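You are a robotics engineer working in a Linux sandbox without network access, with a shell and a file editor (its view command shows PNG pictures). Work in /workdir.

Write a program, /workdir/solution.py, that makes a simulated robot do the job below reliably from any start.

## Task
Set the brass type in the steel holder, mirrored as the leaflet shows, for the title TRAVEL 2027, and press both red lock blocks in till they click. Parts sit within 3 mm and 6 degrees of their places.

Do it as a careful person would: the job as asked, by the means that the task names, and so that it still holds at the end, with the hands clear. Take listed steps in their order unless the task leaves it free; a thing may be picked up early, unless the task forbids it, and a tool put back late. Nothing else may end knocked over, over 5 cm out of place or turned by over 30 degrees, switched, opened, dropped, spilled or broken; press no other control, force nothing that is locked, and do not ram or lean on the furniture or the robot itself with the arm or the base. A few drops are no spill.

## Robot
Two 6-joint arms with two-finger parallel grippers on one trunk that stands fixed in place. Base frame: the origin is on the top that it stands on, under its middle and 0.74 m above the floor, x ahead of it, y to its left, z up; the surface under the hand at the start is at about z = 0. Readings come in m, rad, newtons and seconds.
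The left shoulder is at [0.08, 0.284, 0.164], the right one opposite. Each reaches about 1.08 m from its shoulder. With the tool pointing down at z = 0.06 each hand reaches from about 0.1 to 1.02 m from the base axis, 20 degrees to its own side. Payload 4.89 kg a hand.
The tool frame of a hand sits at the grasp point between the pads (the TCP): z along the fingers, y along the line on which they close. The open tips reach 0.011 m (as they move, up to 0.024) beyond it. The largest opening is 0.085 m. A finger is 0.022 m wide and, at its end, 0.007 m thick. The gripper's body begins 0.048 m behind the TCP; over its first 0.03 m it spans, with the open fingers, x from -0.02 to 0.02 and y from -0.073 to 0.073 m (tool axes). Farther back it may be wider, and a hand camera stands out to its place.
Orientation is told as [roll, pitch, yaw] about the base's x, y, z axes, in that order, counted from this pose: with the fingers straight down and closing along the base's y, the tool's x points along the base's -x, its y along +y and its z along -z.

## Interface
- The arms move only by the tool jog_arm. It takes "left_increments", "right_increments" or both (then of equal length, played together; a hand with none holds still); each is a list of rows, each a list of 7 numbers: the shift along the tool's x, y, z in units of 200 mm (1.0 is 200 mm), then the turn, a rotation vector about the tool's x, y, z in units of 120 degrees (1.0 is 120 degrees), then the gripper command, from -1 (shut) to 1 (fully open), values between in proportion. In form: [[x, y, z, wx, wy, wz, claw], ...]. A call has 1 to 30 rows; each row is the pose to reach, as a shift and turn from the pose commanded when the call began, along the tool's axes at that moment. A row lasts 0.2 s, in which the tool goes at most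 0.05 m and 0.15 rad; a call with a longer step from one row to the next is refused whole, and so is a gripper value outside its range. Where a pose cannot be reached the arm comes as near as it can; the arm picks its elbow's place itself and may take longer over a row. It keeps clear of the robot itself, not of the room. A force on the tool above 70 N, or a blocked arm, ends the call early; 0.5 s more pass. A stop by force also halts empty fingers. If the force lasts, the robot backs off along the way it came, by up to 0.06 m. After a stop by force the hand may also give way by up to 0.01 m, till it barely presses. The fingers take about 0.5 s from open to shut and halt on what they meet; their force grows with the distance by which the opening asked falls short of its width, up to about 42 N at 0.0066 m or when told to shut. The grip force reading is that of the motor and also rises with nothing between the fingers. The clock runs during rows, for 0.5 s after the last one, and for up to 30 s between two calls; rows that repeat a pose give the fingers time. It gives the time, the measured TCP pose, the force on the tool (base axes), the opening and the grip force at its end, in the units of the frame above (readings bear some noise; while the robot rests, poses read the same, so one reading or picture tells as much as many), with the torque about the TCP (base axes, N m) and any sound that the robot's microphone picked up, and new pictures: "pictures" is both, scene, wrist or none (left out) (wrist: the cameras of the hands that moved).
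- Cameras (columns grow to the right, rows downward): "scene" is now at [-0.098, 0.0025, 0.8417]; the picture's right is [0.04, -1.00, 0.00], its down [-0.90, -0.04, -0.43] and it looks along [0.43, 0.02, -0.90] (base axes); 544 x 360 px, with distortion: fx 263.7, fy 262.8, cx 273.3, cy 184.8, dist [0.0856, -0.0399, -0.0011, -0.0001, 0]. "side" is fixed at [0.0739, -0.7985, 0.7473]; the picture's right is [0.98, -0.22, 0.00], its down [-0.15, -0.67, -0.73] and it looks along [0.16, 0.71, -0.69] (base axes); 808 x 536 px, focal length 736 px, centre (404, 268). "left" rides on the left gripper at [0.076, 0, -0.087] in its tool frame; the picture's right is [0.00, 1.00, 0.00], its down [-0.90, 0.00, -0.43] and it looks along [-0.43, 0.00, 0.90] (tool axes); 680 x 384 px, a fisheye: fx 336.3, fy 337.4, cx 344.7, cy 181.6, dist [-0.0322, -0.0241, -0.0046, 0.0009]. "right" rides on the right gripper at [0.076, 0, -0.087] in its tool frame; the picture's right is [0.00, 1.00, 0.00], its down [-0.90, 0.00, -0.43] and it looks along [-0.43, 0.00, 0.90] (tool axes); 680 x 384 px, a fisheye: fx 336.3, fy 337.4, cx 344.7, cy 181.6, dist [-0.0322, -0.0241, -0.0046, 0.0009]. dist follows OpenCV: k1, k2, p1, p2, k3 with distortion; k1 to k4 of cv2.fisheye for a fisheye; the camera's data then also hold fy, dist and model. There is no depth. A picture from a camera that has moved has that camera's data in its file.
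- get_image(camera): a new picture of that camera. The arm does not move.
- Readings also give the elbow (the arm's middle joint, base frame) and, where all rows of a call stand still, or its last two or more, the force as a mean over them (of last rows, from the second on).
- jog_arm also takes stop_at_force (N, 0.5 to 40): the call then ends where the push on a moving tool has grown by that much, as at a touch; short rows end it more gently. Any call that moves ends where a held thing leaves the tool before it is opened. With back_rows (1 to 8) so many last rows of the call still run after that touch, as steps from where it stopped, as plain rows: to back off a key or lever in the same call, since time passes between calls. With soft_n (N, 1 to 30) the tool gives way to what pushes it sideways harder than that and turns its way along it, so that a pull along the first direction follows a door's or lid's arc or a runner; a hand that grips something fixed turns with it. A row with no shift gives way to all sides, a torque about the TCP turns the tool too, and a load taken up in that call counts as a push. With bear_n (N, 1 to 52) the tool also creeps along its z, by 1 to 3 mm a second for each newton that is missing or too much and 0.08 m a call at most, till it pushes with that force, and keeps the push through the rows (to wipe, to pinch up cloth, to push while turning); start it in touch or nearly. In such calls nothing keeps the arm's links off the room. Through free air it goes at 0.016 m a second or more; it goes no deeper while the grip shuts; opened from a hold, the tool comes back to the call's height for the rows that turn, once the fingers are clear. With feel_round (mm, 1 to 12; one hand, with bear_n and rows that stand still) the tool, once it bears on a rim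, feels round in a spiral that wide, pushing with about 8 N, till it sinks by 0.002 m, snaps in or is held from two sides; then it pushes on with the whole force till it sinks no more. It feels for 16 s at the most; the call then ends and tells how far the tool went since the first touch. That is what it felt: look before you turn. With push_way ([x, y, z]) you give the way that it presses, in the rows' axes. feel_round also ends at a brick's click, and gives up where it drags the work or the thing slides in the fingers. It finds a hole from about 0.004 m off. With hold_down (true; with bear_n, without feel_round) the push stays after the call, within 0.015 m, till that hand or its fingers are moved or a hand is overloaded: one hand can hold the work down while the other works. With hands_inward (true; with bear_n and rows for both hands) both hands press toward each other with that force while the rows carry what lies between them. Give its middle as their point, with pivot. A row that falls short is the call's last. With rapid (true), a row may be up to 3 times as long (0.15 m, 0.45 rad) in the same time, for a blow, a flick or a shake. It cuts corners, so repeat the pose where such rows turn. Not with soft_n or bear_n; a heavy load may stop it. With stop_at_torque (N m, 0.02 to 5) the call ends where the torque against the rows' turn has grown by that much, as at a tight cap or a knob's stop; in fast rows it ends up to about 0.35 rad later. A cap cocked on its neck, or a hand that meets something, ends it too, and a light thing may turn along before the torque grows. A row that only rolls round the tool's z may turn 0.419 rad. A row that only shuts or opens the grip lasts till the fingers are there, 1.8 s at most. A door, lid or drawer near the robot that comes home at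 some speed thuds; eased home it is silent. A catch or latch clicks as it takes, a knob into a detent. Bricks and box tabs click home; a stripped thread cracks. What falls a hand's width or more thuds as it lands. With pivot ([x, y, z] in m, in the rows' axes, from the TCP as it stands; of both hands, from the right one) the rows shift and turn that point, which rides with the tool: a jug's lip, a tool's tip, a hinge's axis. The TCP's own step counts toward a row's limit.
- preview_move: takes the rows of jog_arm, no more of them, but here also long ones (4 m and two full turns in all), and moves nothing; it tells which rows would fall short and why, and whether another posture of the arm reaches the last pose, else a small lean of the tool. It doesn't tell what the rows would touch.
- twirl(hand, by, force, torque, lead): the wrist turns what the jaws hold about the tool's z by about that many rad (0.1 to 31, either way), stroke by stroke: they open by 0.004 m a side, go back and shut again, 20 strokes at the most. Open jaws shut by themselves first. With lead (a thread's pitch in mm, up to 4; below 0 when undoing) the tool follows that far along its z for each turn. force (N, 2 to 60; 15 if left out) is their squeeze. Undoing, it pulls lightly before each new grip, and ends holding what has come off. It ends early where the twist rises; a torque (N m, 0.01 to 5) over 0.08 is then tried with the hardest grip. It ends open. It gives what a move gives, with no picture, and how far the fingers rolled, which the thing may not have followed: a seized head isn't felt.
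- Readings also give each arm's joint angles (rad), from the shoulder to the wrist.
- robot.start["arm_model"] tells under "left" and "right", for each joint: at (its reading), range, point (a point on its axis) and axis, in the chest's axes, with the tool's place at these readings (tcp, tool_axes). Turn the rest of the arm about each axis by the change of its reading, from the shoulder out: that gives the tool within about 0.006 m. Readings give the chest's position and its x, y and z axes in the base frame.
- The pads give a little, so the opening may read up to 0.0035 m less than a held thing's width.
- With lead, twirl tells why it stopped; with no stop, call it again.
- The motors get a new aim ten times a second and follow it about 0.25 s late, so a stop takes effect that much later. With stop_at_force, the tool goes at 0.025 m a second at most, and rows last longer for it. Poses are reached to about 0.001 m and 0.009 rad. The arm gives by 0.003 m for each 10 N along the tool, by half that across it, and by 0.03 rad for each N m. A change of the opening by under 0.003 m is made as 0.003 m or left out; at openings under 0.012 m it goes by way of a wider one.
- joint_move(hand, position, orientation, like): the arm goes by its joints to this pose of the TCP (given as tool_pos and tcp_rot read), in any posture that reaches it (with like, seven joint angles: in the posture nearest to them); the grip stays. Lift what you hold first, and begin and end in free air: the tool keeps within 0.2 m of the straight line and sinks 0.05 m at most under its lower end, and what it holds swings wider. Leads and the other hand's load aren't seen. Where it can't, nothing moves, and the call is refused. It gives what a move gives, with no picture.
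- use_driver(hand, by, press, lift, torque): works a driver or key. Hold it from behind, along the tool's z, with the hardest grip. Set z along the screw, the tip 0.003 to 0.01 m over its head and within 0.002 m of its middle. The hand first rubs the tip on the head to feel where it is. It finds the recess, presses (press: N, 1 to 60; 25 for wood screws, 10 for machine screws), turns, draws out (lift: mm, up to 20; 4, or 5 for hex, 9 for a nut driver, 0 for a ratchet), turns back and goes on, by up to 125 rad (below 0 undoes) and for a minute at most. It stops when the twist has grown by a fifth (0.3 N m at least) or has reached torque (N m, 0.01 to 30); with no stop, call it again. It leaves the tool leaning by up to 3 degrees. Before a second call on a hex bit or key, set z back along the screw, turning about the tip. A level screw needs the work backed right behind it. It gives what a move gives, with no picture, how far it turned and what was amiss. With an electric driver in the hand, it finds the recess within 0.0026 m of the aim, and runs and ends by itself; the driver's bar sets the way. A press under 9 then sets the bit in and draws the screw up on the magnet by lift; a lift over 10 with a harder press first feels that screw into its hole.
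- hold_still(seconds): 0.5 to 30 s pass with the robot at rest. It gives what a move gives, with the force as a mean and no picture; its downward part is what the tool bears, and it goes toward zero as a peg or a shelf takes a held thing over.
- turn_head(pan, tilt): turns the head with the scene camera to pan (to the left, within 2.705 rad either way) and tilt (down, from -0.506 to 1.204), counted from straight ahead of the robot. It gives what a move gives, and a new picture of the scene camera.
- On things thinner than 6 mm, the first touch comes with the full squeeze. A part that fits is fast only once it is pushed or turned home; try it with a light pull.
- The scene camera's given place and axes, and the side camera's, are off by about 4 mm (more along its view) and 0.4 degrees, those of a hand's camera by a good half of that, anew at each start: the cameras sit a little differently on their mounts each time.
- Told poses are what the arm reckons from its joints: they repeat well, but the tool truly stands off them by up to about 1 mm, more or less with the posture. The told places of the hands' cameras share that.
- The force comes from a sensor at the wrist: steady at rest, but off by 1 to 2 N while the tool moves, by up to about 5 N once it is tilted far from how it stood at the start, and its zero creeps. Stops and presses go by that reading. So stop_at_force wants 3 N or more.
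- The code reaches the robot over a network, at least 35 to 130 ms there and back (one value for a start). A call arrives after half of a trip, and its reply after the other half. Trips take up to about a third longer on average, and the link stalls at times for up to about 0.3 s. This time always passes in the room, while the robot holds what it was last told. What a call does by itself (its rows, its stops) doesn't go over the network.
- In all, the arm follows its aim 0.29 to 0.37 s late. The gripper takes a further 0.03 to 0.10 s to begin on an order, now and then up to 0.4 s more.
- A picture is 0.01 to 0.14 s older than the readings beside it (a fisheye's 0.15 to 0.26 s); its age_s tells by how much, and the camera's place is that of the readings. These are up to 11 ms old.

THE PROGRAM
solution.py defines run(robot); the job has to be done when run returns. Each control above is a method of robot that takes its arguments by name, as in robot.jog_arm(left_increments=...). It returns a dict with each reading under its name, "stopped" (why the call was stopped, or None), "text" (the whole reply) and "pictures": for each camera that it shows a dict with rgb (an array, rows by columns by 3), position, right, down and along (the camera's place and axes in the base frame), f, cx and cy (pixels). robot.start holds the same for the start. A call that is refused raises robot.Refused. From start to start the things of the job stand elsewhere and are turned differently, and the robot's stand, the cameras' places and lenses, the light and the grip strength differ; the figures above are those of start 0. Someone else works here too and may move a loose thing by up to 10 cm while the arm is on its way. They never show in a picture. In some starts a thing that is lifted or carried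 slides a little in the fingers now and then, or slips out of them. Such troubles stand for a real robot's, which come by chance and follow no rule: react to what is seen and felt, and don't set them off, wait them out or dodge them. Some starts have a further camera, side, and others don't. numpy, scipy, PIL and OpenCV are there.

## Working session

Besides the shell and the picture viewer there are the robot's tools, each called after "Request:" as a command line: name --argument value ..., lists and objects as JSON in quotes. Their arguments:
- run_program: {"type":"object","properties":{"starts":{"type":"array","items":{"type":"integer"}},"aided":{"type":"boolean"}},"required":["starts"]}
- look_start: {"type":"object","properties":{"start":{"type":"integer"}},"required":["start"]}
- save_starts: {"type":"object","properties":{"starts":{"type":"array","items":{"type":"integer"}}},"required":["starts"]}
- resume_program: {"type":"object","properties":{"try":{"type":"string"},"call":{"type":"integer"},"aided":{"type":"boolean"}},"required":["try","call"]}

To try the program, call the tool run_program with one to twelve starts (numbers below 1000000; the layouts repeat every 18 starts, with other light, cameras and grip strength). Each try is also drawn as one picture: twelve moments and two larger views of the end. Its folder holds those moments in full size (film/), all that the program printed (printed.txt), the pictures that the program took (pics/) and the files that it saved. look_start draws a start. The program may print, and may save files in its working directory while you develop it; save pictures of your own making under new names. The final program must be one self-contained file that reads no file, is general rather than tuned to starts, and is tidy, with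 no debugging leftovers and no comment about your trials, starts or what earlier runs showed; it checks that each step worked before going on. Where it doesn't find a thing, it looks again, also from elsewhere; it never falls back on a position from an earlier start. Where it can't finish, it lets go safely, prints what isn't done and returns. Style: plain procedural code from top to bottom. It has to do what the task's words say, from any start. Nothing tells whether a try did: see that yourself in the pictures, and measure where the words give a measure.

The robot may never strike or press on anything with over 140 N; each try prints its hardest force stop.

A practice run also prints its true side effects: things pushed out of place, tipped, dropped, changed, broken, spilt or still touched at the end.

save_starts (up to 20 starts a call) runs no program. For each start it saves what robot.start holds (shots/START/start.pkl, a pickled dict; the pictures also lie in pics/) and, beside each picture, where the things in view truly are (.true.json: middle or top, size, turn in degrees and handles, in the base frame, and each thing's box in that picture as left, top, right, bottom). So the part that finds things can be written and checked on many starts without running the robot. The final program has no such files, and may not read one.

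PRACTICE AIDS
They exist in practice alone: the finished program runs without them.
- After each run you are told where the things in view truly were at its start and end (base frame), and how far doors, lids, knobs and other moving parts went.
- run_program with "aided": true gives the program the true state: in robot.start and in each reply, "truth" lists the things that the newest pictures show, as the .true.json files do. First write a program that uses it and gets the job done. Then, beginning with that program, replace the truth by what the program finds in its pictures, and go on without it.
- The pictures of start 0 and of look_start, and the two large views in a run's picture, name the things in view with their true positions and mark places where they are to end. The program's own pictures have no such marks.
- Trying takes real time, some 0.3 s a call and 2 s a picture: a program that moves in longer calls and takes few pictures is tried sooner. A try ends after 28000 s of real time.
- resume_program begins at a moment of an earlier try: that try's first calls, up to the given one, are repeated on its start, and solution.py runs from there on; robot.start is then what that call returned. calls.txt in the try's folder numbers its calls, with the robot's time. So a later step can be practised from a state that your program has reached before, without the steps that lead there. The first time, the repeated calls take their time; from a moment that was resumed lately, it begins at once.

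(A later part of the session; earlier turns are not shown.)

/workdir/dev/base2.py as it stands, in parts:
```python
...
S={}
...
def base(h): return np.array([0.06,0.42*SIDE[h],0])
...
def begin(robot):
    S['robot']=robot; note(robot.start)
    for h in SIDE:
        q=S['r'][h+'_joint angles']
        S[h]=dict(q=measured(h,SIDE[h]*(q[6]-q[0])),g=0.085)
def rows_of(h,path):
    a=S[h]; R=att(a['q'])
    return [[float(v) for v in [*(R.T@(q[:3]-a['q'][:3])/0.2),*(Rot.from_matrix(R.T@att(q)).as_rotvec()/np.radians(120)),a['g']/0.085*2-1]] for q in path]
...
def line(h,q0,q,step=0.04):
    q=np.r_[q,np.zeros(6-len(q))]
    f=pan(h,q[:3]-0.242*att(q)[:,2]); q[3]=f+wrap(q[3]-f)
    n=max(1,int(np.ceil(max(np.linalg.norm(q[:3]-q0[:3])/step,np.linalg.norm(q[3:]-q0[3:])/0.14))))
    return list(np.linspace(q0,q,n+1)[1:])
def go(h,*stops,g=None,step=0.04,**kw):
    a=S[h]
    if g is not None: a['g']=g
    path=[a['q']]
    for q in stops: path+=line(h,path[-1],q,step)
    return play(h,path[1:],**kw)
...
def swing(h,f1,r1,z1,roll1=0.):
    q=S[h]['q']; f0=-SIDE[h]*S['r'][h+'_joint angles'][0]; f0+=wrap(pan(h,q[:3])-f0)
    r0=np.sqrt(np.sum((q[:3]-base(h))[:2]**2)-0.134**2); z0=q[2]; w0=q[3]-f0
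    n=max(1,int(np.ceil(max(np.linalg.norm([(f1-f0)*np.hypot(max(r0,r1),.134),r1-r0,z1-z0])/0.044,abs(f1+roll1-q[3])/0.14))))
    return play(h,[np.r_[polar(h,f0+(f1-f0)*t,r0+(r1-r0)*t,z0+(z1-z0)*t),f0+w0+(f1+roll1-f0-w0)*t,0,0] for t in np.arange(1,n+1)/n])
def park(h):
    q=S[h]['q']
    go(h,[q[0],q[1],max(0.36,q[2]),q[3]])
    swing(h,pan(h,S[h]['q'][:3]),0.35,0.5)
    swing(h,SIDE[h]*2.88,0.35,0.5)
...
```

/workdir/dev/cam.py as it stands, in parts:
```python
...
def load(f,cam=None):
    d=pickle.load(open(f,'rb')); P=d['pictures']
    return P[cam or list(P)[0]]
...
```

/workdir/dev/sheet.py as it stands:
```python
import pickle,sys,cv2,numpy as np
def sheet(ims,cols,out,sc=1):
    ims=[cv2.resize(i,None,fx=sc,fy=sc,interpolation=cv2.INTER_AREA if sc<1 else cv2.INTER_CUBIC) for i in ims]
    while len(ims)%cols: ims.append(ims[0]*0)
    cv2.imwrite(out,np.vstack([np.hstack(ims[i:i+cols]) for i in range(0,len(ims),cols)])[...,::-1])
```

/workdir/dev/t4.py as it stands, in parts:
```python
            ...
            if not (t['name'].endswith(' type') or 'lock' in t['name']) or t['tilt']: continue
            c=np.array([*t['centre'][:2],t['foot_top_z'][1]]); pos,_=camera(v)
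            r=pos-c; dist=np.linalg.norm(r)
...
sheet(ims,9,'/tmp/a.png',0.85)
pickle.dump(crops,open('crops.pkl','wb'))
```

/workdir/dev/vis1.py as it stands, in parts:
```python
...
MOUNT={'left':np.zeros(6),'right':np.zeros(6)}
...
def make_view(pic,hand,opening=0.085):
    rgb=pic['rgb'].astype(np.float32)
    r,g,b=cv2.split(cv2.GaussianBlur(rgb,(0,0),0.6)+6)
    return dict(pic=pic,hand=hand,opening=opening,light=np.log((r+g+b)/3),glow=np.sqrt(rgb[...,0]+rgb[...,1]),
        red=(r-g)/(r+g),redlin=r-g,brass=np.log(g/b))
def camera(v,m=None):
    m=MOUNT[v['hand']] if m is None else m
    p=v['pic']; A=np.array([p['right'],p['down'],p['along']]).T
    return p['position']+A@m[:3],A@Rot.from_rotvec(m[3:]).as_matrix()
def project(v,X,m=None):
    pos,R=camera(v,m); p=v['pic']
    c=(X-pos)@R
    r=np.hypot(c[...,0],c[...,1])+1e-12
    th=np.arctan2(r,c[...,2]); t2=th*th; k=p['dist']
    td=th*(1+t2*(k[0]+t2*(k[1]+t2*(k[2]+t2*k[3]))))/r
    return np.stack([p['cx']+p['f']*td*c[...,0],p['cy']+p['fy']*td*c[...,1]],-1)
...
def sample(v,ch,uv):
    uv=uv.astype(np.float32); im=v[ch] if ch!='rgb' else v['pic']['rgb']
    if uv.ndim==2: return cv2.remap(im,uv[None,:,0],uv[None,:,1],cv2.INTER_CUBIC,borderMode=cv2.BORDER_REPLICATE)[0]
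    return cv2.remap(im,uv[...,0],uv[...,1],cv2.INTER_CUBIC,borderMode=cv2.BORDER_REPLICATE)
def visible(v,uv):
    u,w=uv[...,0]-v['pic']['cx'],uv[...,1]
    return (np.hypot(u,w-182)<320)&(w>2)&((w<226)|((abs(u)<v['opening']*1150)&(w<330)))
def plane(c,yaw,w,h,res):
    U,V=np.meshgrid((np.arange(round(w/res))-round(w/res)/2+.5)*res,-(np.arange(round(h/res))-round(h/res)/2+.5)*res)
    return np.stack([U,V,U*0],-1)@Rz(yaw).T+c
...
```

View /tmp/a.png

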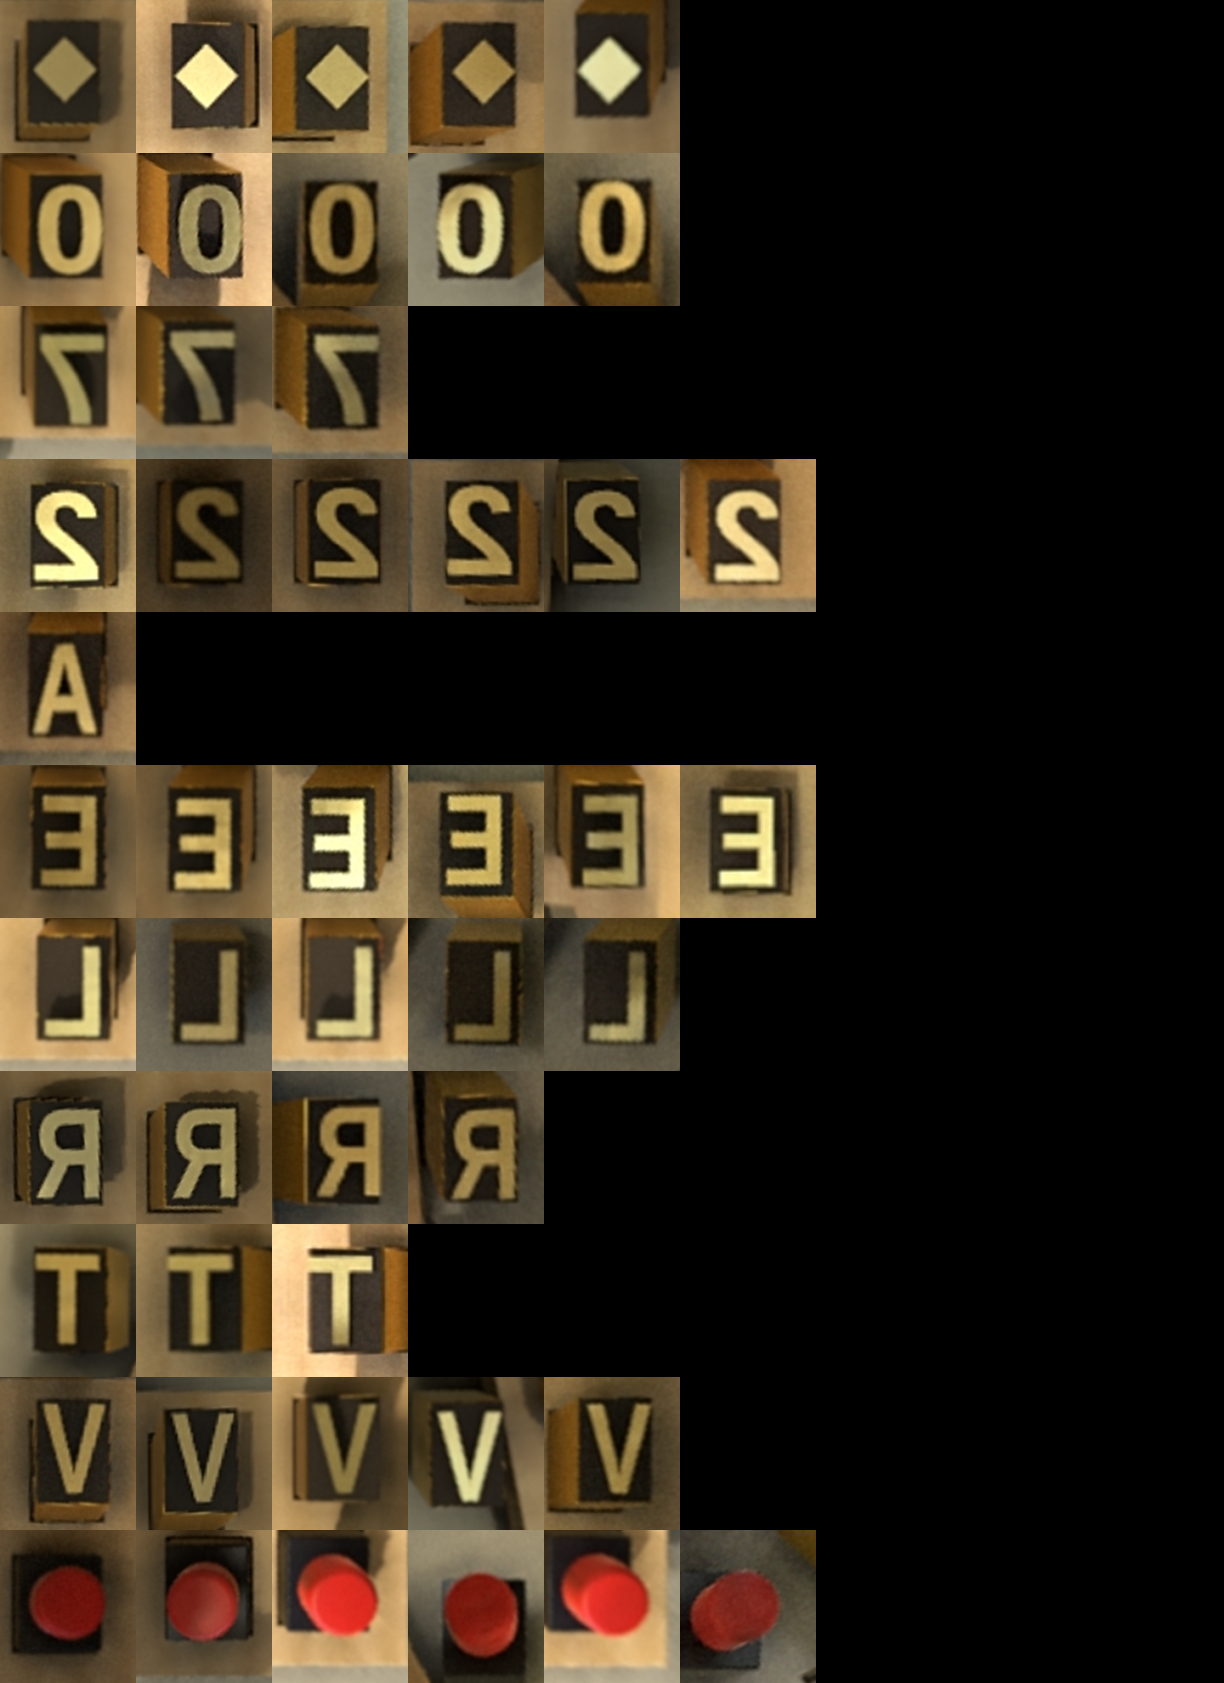

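```bash
cd /workdir/dev; cat > t5.py <<'E'
from vis1 import *
from sheet import sheet
crops=pickle.load(open('crops.pkl','rb'))
# add crops of run 010
F=pickle.load(open('../runs/010_start0/data.pkl','rb')); MOUNT['right']=np.array([-7.9e-04,-2.18e-03,-5.62e-03,-4.85e-03,-9.6e-04,0])
for d in F['D']:
    v=make_view(d['pic'],'right',d['g'])
    for t in d['truth']:
        if not t['name'].endswith(' type') or t['tilt']: continue
        c=np.array([*t['centre'][:2],t['foot_top_z'][1]]); pos,_=camera(v)
        r=pos-c; dist=np.linalg.norm(r)
        if dist>0.17 or r[2]/dist<0.88 or c[2]>0.035: continue
        X=plane(c,np.radians(t['yaw']),0.032,0.036,0.0002); uv=project(v,X)
        if visible(v,uv).all(): crops[t['name']].append((dist,sample(v,'rgb',uv)))
names={'letter t type':'T','letter r type':'R','letter a type':'A','letter v type':'V','letter e type':'E','letter l type':'L','diamond type':'*','figure two type':'2','figure nought type':'0','figure seven type':'7'}
ims=[];G={}
for k,n in names.items():
    L=[]
    for dist,im in crops[k]:
        g=np.sqrt(im[...,1].astype(np.float32)+im[...,2]); 
        L.append(g)
    # reference: most central
    msk=np.zeros_like(L[0],np.uint8); msk[90-57:90+57,80-40:80+40]=1
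    ref=np.mean([(g-g[msk>0].mean())/g[msk>0].std() for g in L],0)
    for it in range(4):
        A=[]
        for g in L:
            W=np.eye(2,3,dtype=np.float32); W[:,2]=[80-41,90-58]
            try: cc,W=cv2.findTransformECC(ref[90-58:90+58,80-41:80+41].astype(np.float32),g,W,cv2.MOTION_EUCLIDEAN,(3,60,1e-5),None,5)
            except cv2.error: continue
            W[:,2]-=W[:,:2]@[80-41,90-58]
            a=cv2.warpAffine(g,W,g.shape[::-1],flags=cv2.WARP_INVERSE_MAP|cv2.INTER_CUBIC,borderMode=cv2.BORDER_REPLICATE)**2
            lo,hi=np.percentile(a[msk>0],[15,85]); A.append(np.clip((a-lo)/(hi-lo),0,1))
        ref=np.mean(A,0)
        b=(cv2.resize(ref,None,fx=2,fy=2,interpolation=cv2.INTER_CUBIC)>0.55).astype(np.uint8)
        b[:180-116]=0;b[180+116:]=0;b[:,:160-84]=0;b[:,160+84:]=0
        b=cv2.morphologyEx(b,cv2.MORPH_OPEN,np.ones((7,7)))
        nn,lab,st,_=cv2.connectedComponentsWithStats(b); i=1+st[1:,4].argmax(); x,y,w,h=st[i,:4]
        off=np.array([x+w/2-160,y+h/2-180])
        ref=cv2.warpAffine(ref,np.array([[1,0,-off[0]/2],[0,1,-off[1]/2]]),ref.shape[::-1])
    cs,_=cv2.findContours((lab==i).astype(np.uint8),cv2.RETR_CCOMP,cv2.CHAIN_APPROX_NONE)
    P=[(cv2.approxPolyDP(c,2.6,True)[:,0]+.5-[160,180]-off)*[1,-1] for c in cs]
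    print(n,len(A),w,h,off.round(1),[p.round().astype(int).tolist() for p in P])
    o=np.repeat(cv2.resize(ref,None,fx=2,fy=2)[...,None]*255,3,2).astype(np.uint8).copy()
    cv2.polylines(o,[(p*[1,-1]+[160,180]).astype(np.int32) for p in P],True,(255,0,0)); ims.append(o)
sheet(ims,5,'/tmp/a.png')
E
python3 t5.py; fc-list 2>/dev/null | head; find / -name "*.ttf" 2>/dev/null | head
```

```text
T 3 166 232 [-1.  0.] [[[-82, 116], [-82, -116], [-68, -116], [-70, 62], [-68, 68], [-16, 68], [-10, 64], [-10, -100], [-6, -104], [22, -104], [26, -100], [28, 64], [34, 68], [80, 68], [82, 72], [82, 98], [80, 102], [70, 104], [-56, 102], [-66, 104], [-68, 116]]]
R 4 146 210 [0. 0.] [[[70, 104], [-22, 102], [-38, 98], [-56, 84], [-68, 56], [-66, 22], [-54, -2], [-36, -18], [-36, -24], [-68, -88], [-72, -104], [-36, -102], [-4, -30], [2, -26], [34, -24], [38, -30], [38, -102], [72, -102]], [[-30, 60], [-8, 70], [34, 70], [38, 66], [38, 12], [32, 8], [-18, 10], [-30, 20], [-34, 32]]]
A 2 146 210 [0. 0.] [[[-16, 102], [-26, 78], [-72, -100], [-70, -104], [-46, -104], [-40, -100], [-26, -52], [24, -52], [30, -58], [42, -102], [68, -104], [72, -102], [70, -84], [22, 100], [6, 104]], [[0, 58], [4, 54], [20, -10], [14, -18], [-16, -18], [-20, -14]]]
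V 5 144 210 [0. 0.] [[[-70, 104], [-70, 90], [-22, -94], [-14, -104], [12, -104], [16, -100], [72, 102], [42, 104], [38, 100], [2, -48], [-4, -54], [-38, 98], [-42, 104]]]
E 6 130 210 [0. 0.] [[[-56, 104], [-58, 102], [-58, 74], [-54, 70], [24, 70], [30, 66], [30, 24], [26, 18], [-48, 20], [-52, 16], [-52, -12], [-48, -16], [26, -16], [30, -26], [30, -64], [24, -70], [-62, -70], [-64, -78], [-62, -102], [62, -104], [64, -100], [62, 102]]]
L 5 130 210 [0. 0.] [[[62, 102], [34, 104], [28, 96], [26, -66], [22, -68], [-60, -68], [-64, -74], [-64, -100], [-62, -102], [56, -104], [62, -100], [64, 94]]]
* 5 141 147 [ 0.5 -0.5] [[[-3, 73], [-67, 8], [-70, -5], [-4, -73], [4, -73], [69, -5], [70, 4], [3, 73]]]
2 6 150 210 [0. 0.] [[[-46, 94], [-64, 78], [-70, 64], [-70, 28], [-50, -2], [2, -46], [20, -66], [16, -70], [-70, -68], [-74, -74], [-72, -102], [72, -102], [74, -98], [74, -74], [62, -54], [36, -26], [-12, 14], [-28, 36], [-24, 60], [-18, 68], [-6, 70], [14, 68], [32, 44], [64, 44], [68, 48], [68, 56], [62, 74], [44, 92], [16, 104], [-24, 102]]]
0 6 149 209 [0.5 0.5] [[[-9, 104], [-40, 95], [-59, 75], [-71, 43], [-74, -14], [-69, -50], [-55, -79], [-33, -97], [2, -104], [19, -102], [38, -94], [60, -71], [70, -45], [74, 17], [68, 55], [52, 85], [28, 101]], [[-9, 72], [7, 72], [16, 67], [29, 36], [27, -44], [21, -60], [5, -70], [-9, -69], [-20, -62], [-28, -42], [-30, -23], [-28, 44], [-21, 63]]]
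7 3 152 210 [0. 0.] [[[-72, 104], [-74, 70], [-32, 4], [-16, -30], [-6, -64], [-2, -100], [4, -104], [40, -102], [40, -74], [30, -36], [2, 20], [-26, 64], [4, 68], [68, 68], [74, 74], [74, 98], [64, 104]]]
```

View /tmp/a.png

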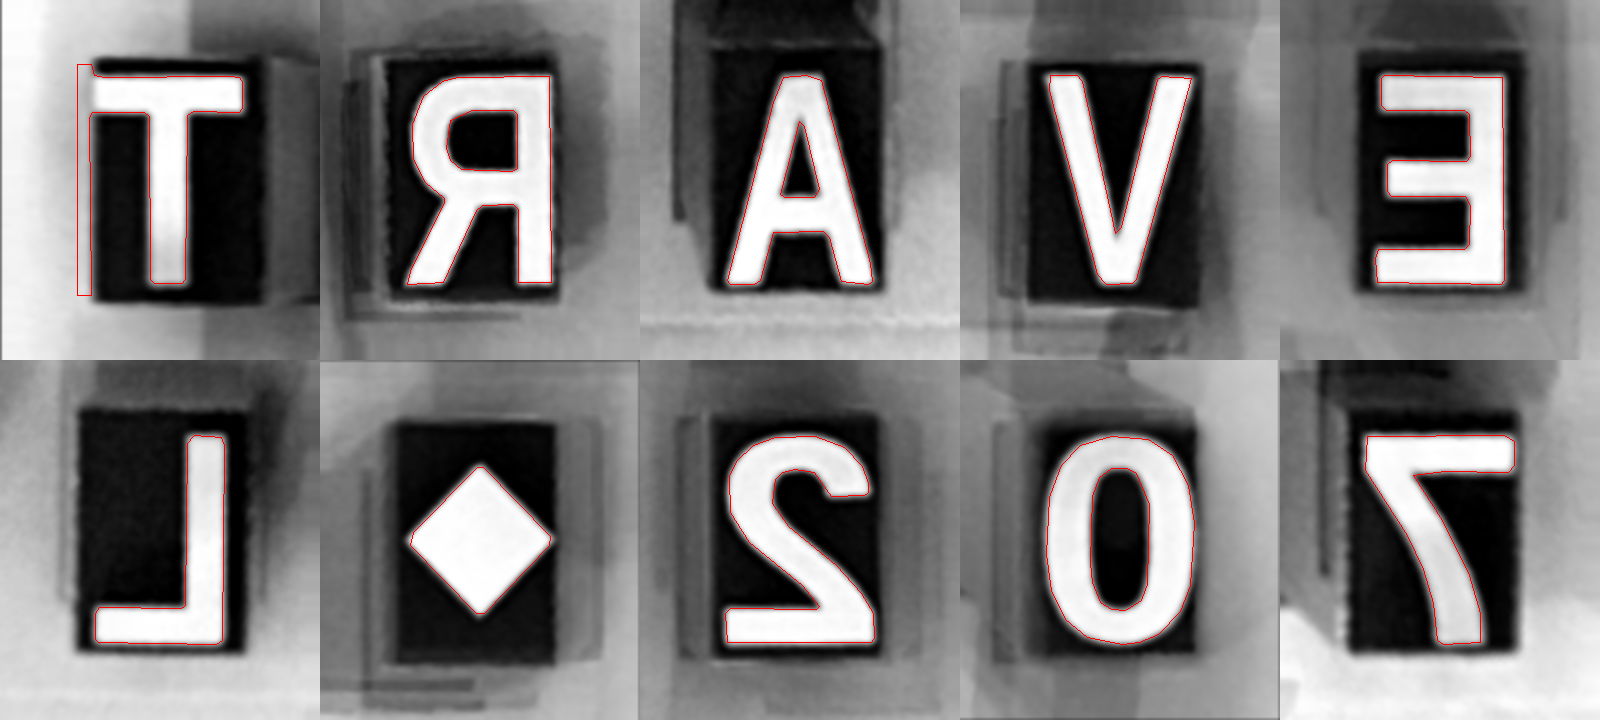

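```bash
cd /workdir/dev; sed -i "s/\[l for l in r\['text'\].split('\\\\n')\[19:\]\]/[l for l in r['text'].split('\\\\n')[23:] if not l.startswith('stopped')]/g" base2.py; grep -n "23:" base2.py | cut -c1-60; cat > reach1.py <<'E'
def can(h,*stops,say=False):
    path=[S[h]['q']]
    for q in stops:
        L=line(h,path[-1],q,0.12); n=len(L); k=max(1,int(np.ceil(n/3)))
        path+=list(np.linspace(path[-1],L[-1],k+1)[1:])
    r=S['robot'].preview_move(**{h+'_increments':rows_of(h,path[1:])})
    if say: print(r['text'],{k:v for k,v in r.items() if k!='text'})
    return 'every row is in reach' in r['text']
def run(robot):
    begin(robot)
    park('left'); h='right'
    q=S[h]['q']; go(h,[q[0],q[1],0.38,q[3]]); swing(h,0.7,0.35,0.5)
    go(h,[0.22,0.05,0.3,np.pi/2]); go(h,[0.22,0.0,0.15,np.pi/2])
    can(h,[0.1,-0.25,0.04,0],say=True)
    can(h,[0.1,0.35,0.04,0],say=True)
    can(h,[0.4,0.5,0.04,0],say=True)
    for z in (0.037,0.09,0.15):
      for d in (80,50):
        out=[]
        for k in range(8):
            a=np.radians(d); yaw=a+k*np.pi/4; lo,hi=0.18,0.36
            for it in range(5):
                m=(lo+hi)/2; p=base(h)+[m*np.cos(a),m*np.sin(a),z]
                if can(h,[0.22,0,0.15,yaw],[p[0],p[1],max(z,0.09),yaw],[*p,yaw]): hi=m
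                else: lo=m
            out.append(round(hi,3))
        print('own',z,d,out)
    for z in (0.037,0.09,0.14):
        lo,hi=0.8,1.0; a=np.radians(70)
        for it in range(6):
            m=(lo+hi)/2; p=base(h)+[m*np.cos(a),m*np.sin(a),z]
            if can(h,[*p,a]): lo=m
            else: hi=m
        print('far',z,lo)
    for spot in [(0.09,0.15),(0.09,0.21),(0.05,0.2),(0.09,0.26),(0.29,0.15),(0.29,0.3),(0.22,0.4),(0.09,-0.12),(0.29,-0.15)]:
        print(spot,'vertical',''.join('.#'[can(h,[0.22,spot[1]*0.6,0.12,y],[*spot,0.09,y],[*spot,0.03,y])] for y in np.arange(12)*np.pi/6),end=' ')
        for lean,off in ((55,0),(35,np.pi),(45,0),(45,np.pi)):
            o=''
            for a in np.arange(12)*np.pi/6:
                L=np.radians(lean)*np.array([-np.sin(a),np.cos(a)]); y=a+off
                o+='.#'[can(h,[0.22,spot[1]*0.6,0.12,y],[*spot,0.09,y],[*spot,0.09,y,*L],[*spot,0.025,y,*L])]
            print(lean,'up' if off==0 else 'dn',o,end=' ')
        print()
E
cat base2.py reach1.py > ../solution.py
```

```text
39:        if say: print('  t',r['clock'],'p',(p*1000).round
41:            if not say: print('STOP',h,r['stopped'],np.ro
```

Request:
run_program --starts '[1]' --aided true

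```text
start 1: the program ran to its end; ended at 86 s after 809 calls; force stops 0; side effects: none; picture: runs/011_start1/film.png
truly, at the start (base frame, m): steel type holder middle [0.2, -0.09, 0.015], turned -79.0 degrees; letter t type middle [0.115, 0.131, 0.009], turned -179.0 degrees; letter r type middle [0.221, -0.378, 0.02], turned -90.0 degrees; letter a type middle [0.172, 0.165, 0.02], turned -91.0 degrees; letter v type middle [0.259, -0.322, 0.012], turned 169.0 degrees; letter e type middle [0.235, 0.216, 0.02], turned -91.0 degrees; letter l type middle [0.159, -0.326, 0.02], turned -90.0 degrees; diamond type middle [0.221, -0.326, 0.02], turned -90.0 degrees; figure two type middle [0.171, 0.113, 0.02], turned -91.0 degrees; figure nought type middle [0.162, 0.269, 0.012], turned -82.0 degrees; figure two type middle [0.221, -0.222, 0.02], turned -90.0 degrees; figure seven type middle [0.159, -0.274, 0.02], turned -90.0 degrees; diamond type middle [0.232, 0.06, 0.02], turned -91.0 degrees; red lock block middle [0.173, 0.217, 0.021], turned -91.0 degrees; red lock block middle [0.228, -0.43, 0.013], turned -17.0 degrees; type leaflet middle [0.439, -0.068, 0.133], turned -89.0 degrees
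truly, at the end (base frame, m): steel type holder middle [0.2, -0.09, 0.015], turned -79.0 degrees; letter t type middle [0.115, 0.131, 0.009], turned -179.0 degrees; letter r type middle [0.221, -0.378, 0.02], turned -90.0 degrees; letter a type middle [0.172, 0.165, 0.02], turned -91.0 degrees; letter v type middle [0.259, -0.322, 0.012], turned 169.0 degrees; letter e type middle [0.235, 0.216, 0.02], turned -91.0 degrees; letter l type middle [0.159, -0.326, 0.02], turned -90.0 degrees; diamond type middle [0.221, -0.326, 0.02], turned -90.0 degrees; figure two type middle [0.171, 0.113, 0.02], turned -91.0 degrees; figure nought type middle [0.162, 0.269, 0.012], turned -82.0 degrees; figure two type middle [0.221, -0.222, 0.02], turned -90.0 degrees; figure seven type middle [0.159, -0.274, 0.02], turned -90.0 degrees; diamond type middle [0.232, 0.06, 0.02], turned -91.0 degrees; red lock block middle [0.173, 0.217, 0.021], turned -91.0 degrees; red lock block middle [0.228, -0.43, 0.013], turned -17.0 degrees; left type case middle [0.203, 0.139, 0.006], turned -91.0 degrees
ht type', 'centre': [0.162, 0.269, 0.012], 'size': [0.018, 0.025, 0.023], 'yaw': -82.0, 'tilt': 0, 'foot_top_z': [0.0, 0.023]}, {'name': 'figure two type', 'centre': [0.221, -0.222, 0.02], 'size': [0.018, 0.025, 0.023], 'yaw': -90.0, 'tilt': 0, 'foot_top_z': [0.008, 0.031]}, {'name': 'figure seven type', 'centre': [0.159, -0.274, 0.02], 'size': [0.018, 0.025, 0.023], 'yaw': -90.0, 'tilt': 0, 'foot_top_z': [0.008, 0.031]}, {'name': 'diamond type', 'centre': [0.232, 0.06, 0.02], 'size': [0.018, 0.025, 0.023], 'yaw': -91.0, 'tilt': 0, 'foot_top_z': [0.008, 0.031]}, {'name': 'red lock block', 'centre': [0.173, 0.217, 0.021], 'size': [0.022, 0.025, 0.026], 'yaw': -91.0, 'tilt': 0, 'foot_top_z':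 [0.008, 0.034]}, {'name': 'red lock block', 'centre': [0.228, -0.43, 0.013], 'size': [0.022, 0.025, 0.026], 'yaw': -17.0, 'tilt': 0, 'foot_top_z': [0.0, 0.026]}, {'name': 'left type case', 'centre': [0.203, 0.139, 0.006], 'size': [0.205, 0.112, 0.012], 'yaw': -91.0, 'tilt': 0, 'foot_top_z': [0.0, 0.012]}], 'pictures': {}}
own 0.037 80 [0.242, 0.242, 0.242, 0.242, 0.36, 0.242, 0.242, 0.242]
own 0.037 50 [0.242, 0.242, 0.242, 0.242, 0.36, 0.242, 0.242, 0.242]
own 0.09 80 [0.191, 0.208, 0.191, 0.203, 0.36, 0.208, 0.191, 0.225]
own 0.09 50 [0.197, 0.208, 0.191, 0.203, 0.36, 0.208, 0.191, 0.225]
own 0.15 80 [0.191, 0.208, 0.186, 0.203, 0.36, 0.208, 0.186, 0.191]
own 0.15 50 [0.191, 0.208, 0.191, 0.203, 0.36, 0.208, 0.191, 0.191]
far 0.037 0.921875
far 0.09 0.9125000000000001
far 0.14 0.9
(0.09, 0.15) vertical ########..## 55 up ###.##....## 35 dn ##..##...### 45 up ###.##....## 45 dn ##..##...### 
(0.09, 0.21) vertical ########..## 55 up ##...##...## 35 dn ##...##..### 45 up ###..##...## 45 dn ##...##..### 
(0.05, 0.2) vertical ########..## 55 up ##...#....## 35 dn ##..###...## 45 up ##..###...## 45 dn ##..###...## 
(0.09, 0.26) vertical ..####.....# 55 up .......#..## 35 dn .......#.### 45 up .......#..## 45 dn .......#..## 
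(0.29, 0.15) vertical ########..## 55 up ########..## 35 dn ##..######## 45 up ########..## 45 dn ##..######## 
(0.29, 0.3) vertical ########.### 55 up #......#.### 35 dn ##..######## 45 up ##....##.### 45 dn ##....###### 
(0.22, 0.4) vertical .#..####..#. 55 up ..........#. 35 dn #........### 45 up .........##. 45 dn #........### 
(0.09, -0.12) vertical ########.### 55 up ####..#....# 35 dn ##.#..#....# 45 up ####..#....# 45 dn ##.#..#....# 
(0.29, -0.15) vertical #######..### 55 up ######....## 35 dn #..####...## 45 up #######...## 45 dn #..####...##
```

```bash
cd /workdir; cat runs/011_start1/printed.txt | cut -c1-900
```

```text
right hand would fall short: row 4 (row 4: the arm would meet the robot's body; short by 0.056 m and 0.297 rad; no clear posture reaches the last pose from here; it does with the tool turned by [-0.262, 0.0, 0.0] rad about the base axes) {'stopped': None, 'right hand would fall short': "row 4 (row 4: the arm would meet the robot's body; short by 0.056 m and 0.297 rad; no clear posture reaches the last pose from here; it does with the tool turned by [-0.262, 0.0, 0.0] rad about the base axes)", 'truth': [{'name': 'steel type holder', 'centre': [0.2, -0.09, 0.015], 'size': [0.156, 0.144, 0.029], 'yaw': -79.0, 'tilt': 0, 'foot_top_z': [0.0, 0.029]}, {'name': 'letter t type', 'centre': [0.115, 0.131, 0.009], 'size': [0.018, 0.025, 0.023], 'yaw': -179.0, 'tilt': 90, 'foot_top_z': [0.0, 0.018]}, {'name': 'letter r type', 'centre': [0.221, -0.378, 0.02], 'size': [0.018, 0.025, 0.023], 'yaw': -9
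right hand would fall short: row 4 (row 4: the arm would meet the robot's body; short by 0.083 m and 0.332 rad; no clear posture reaches the last pose from here) {'stopped': None, 'right hand would fall short': "row 4 (row 4: the arm would meet the robot's body; short by 0.083 m and 0.332 rad; no clear posture reaches the last pose from here)", 'truth': [{'name': 'steel type holder', 'centre': [0.2, -0.09, 0.015], 'size': [0.156, 0.144, 0.029], 'yaw': -79.0, 'tilt': 0, 'foot_top_z': [0.0, 0.029]}, {'name': 'letter t type', 'centre': [0.115, 0.131, 0.009], 'size': [0.018, 0.025, 0.023], 'yaw': -179.0, 'tilt': 90, 'foot_top_z': [0.0, 0.018]}, {'name': 'letter r type', 'centre': [0.221, -0.378, 0.02], 'size': [0.018, 0.025, 0.023], 'yaw': -90.0, 'tilt': 0, 'foot_top_z': [0.008, 0.031]}, {'name': 'letter a type', 'centre': [0.172, 0.165, 0.02], 'size': [0.018, 0.025, 0.023], 'yaw': -91.0, 't
right hand would fall short: row 4 (row 4: joint 3 at its end (1 is at the shoulder); short by 0.065 m and 0.192 rad; no clear posture reaches the last pose from here) {'stopped': None, 'right hand would fall short': 'row 4 (row 4: joint 3 at its end (1 is at the shoulder); short by 0.065 m and 0.192 rad; no clear posture reaches the last pose from here)', 'truth': [{'name': 'steel type holder', 'centre': [0.2, -0.09, 0.015], 'size': [0.156, 0.144, 0.029], 'yaw': -79.0, 'tilt': 0, 'foot_top_z': [0.0, 0.029]}, {'name': 'letter t type', 'centre': [0.115, 0.131, 0.009], 'size': [0.018, 0.025, 0.023], 'yaw': -179.0, 'tilt': 90, 'foot_top_z': [0.0, 0.018]}, {'name': 'letter r type', 'centre': [0.221, -0.378, 0.02], 'size': [0.018, 0.025, 0.023], 'yaw': -90.0, 'tilt': 0, 'foot_top_z': [0.008, 0.031]}, {'name': 'letter a type', 'centre': [0.172, 0.165, 0.02], 'size': [0.018, 0.025, 0.023], 'yaw
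own 0.037 80 [0.242, 0.242, 0.242, 0.242, 0.36, 0.242, 0.242, 0.242]
own 0.037 50 [0.242, 0.242, 0.242, 0.242, 0.36, 0.242, 0.242, 0.242]
own 0.09 80 [0.191, 0.208, 0.191, 0.203, 0.36, 0.208, 0.191, 0.225]
own 0.09 50 [0.197, 0.208, 0.191, 0.203, 0.36, 0.208, 0.191, 0.225]
own 0.15 80 [0.191, 0.208, 0.186, 0.203, 0.36, 0.208, 0.186, 0.191]
own 0.15 50 [0.191, 0.208, 0.191, 0.203, 0.36, 0.208, 0.191, 0.191]
far 0.037 0.921875
far 0.09 0.9125000000000001
far 0.14 0.9
(0.09, 0.15) vertical ########..## 55 up ###.##....## 35 dn ##..##...### 45 up ###.##....## 45 dn ##..##...### 
(0.09, 0.21) vertical ########..## 55 up ##...##...## 35 dn ##...##..### 45 up ###..##...## 45 dn ##...##..### 
(0.05, 0.2) vertical ########..## 55 up ##...#....## 35 dn ##..###...## 45 up ##..###...## 45 dn ##..###...## 
(0.09, 0.26) vertical ..####.....# 55 up .......#..## 35 dn .......#.### 45 up .......#..## 45 dn .......#..## 
(0.29, 0.15) vertical ########..## 55 up ########..## 35 dn ##..######## 45 up ########..## 45 dn ##..######## 
(0.29, 0.3) vertical ########.### 55 up #......#.### 35 dn ##..######## 45 up ##....##.### 45 dn ##....###### 
(0.22, 0.4) vertical .#..####..#. 55 up ..........#. 35 dn #........### 45 up .........##. 45 dn #........### 
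(0.09, -0.12) vertical ########.### 55 up ####..#....# 35 dn ##.#..#....# 45 up ####..#....# 45 dn ##.#..#....# 
(0.29, -0.15) vertical #######..### 55 up ######....## 35 dn #..####...## 45 up #######...## 45 dn #..####...## 
```

```bash
cd /workdir/dev; cat > t6.py <<'E'
from vis1 import *
from sheet import sheet
M=pickle.load(open('mounts.pkl','rb'))
ims=[]
for s in [1,6,9,11,12,13]:
    F=pickle.load(open(f'../runs/009_start{s}/data.pkl','rb'))
    for t in F['T']:
        if not t['tilt']: continue
        L=[]
        for d in F['D']:
            h=d['hand']; MOUNT[h]=M[s,h]; v=make_view(d['pic'],h,d['g'])
            c=np.array(t['centre']); uv=project(v,c); dist=np.linalg.norm(camera(v)[0]-c)
            if visible(v,uv) and dist<0.26 and 30<uv[0]<650 and uv[1]>15:
                r=int(0.04/dist*336); U=np.stack(np.meshgrid(np.linspace(-r,r,130),np.linspace(-r,r,130)),-1)+uv
                im=sample(v,'rgb',U); b=np.clip(sample(v,'brass',U)*200,0,255).astype(np.uint8)
                L.append((dist,np.hstack([im,np.dstack([b]*3)])))
        L.sort(key=lambda x:x[0]); print(s,t['name'],t['centre'],t['yaw'],len(L))
        ims+=[x[1] for x in L[:6]]+[L[0][1]*0]*(6-len(L[:6]))
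sheet(ims,6,'/tmp/a.png',1)
E
python3 t6.py
```

```text
1 letter t type [0.115, 0.131, 0.009] -179.0 3
6 figure seven type [0.214, -0.28, 0.009] 145.0 3
6 diamond type [0.102, 0.192, 0.009] -176.0 6
9 figure two type [0.1, -0.138, 0.009] 2.0 6
11 letter e type [0.158, 0.375, 0.009] -91.0 3
12 letter l type [0.102, -0.266, 0.009] -169.0 4
13 letter t type [0.276, 0.137, 0.009] -175.0 4Traceback (most recent call last):
  File "/workdir/dev/t6.py", line 8, in <module>
    if not t['tilt']: continue
           ~^^^^^^^^
KeyError: 'tilt'
```

View /tmp/a.png

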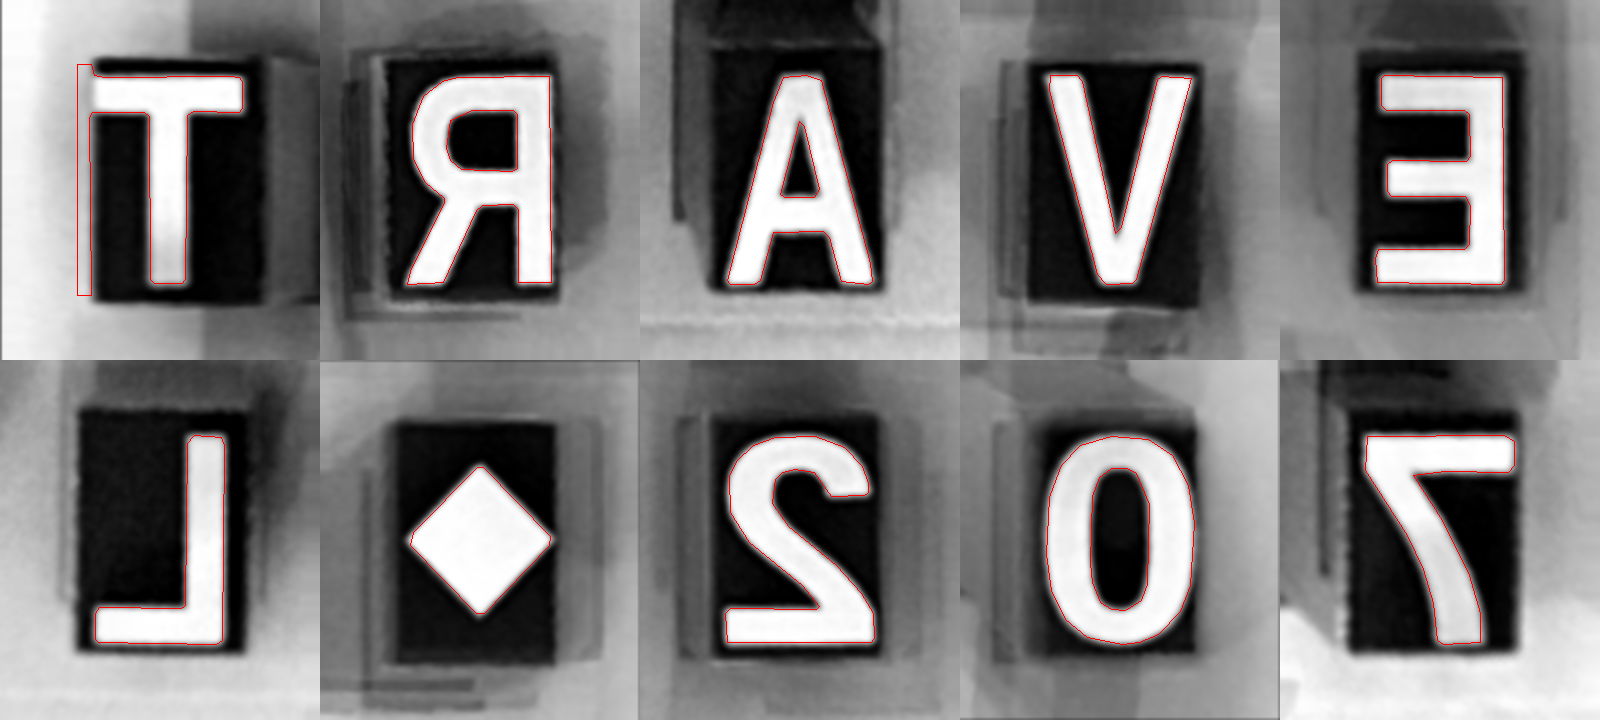

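```bash
cd /workdir/dev; sed -i "s/if not t\['tilt'\]/if not t.get('tilt')/" t6.py; python3 t6.py >/dev/null
```

```text
(no output)
```

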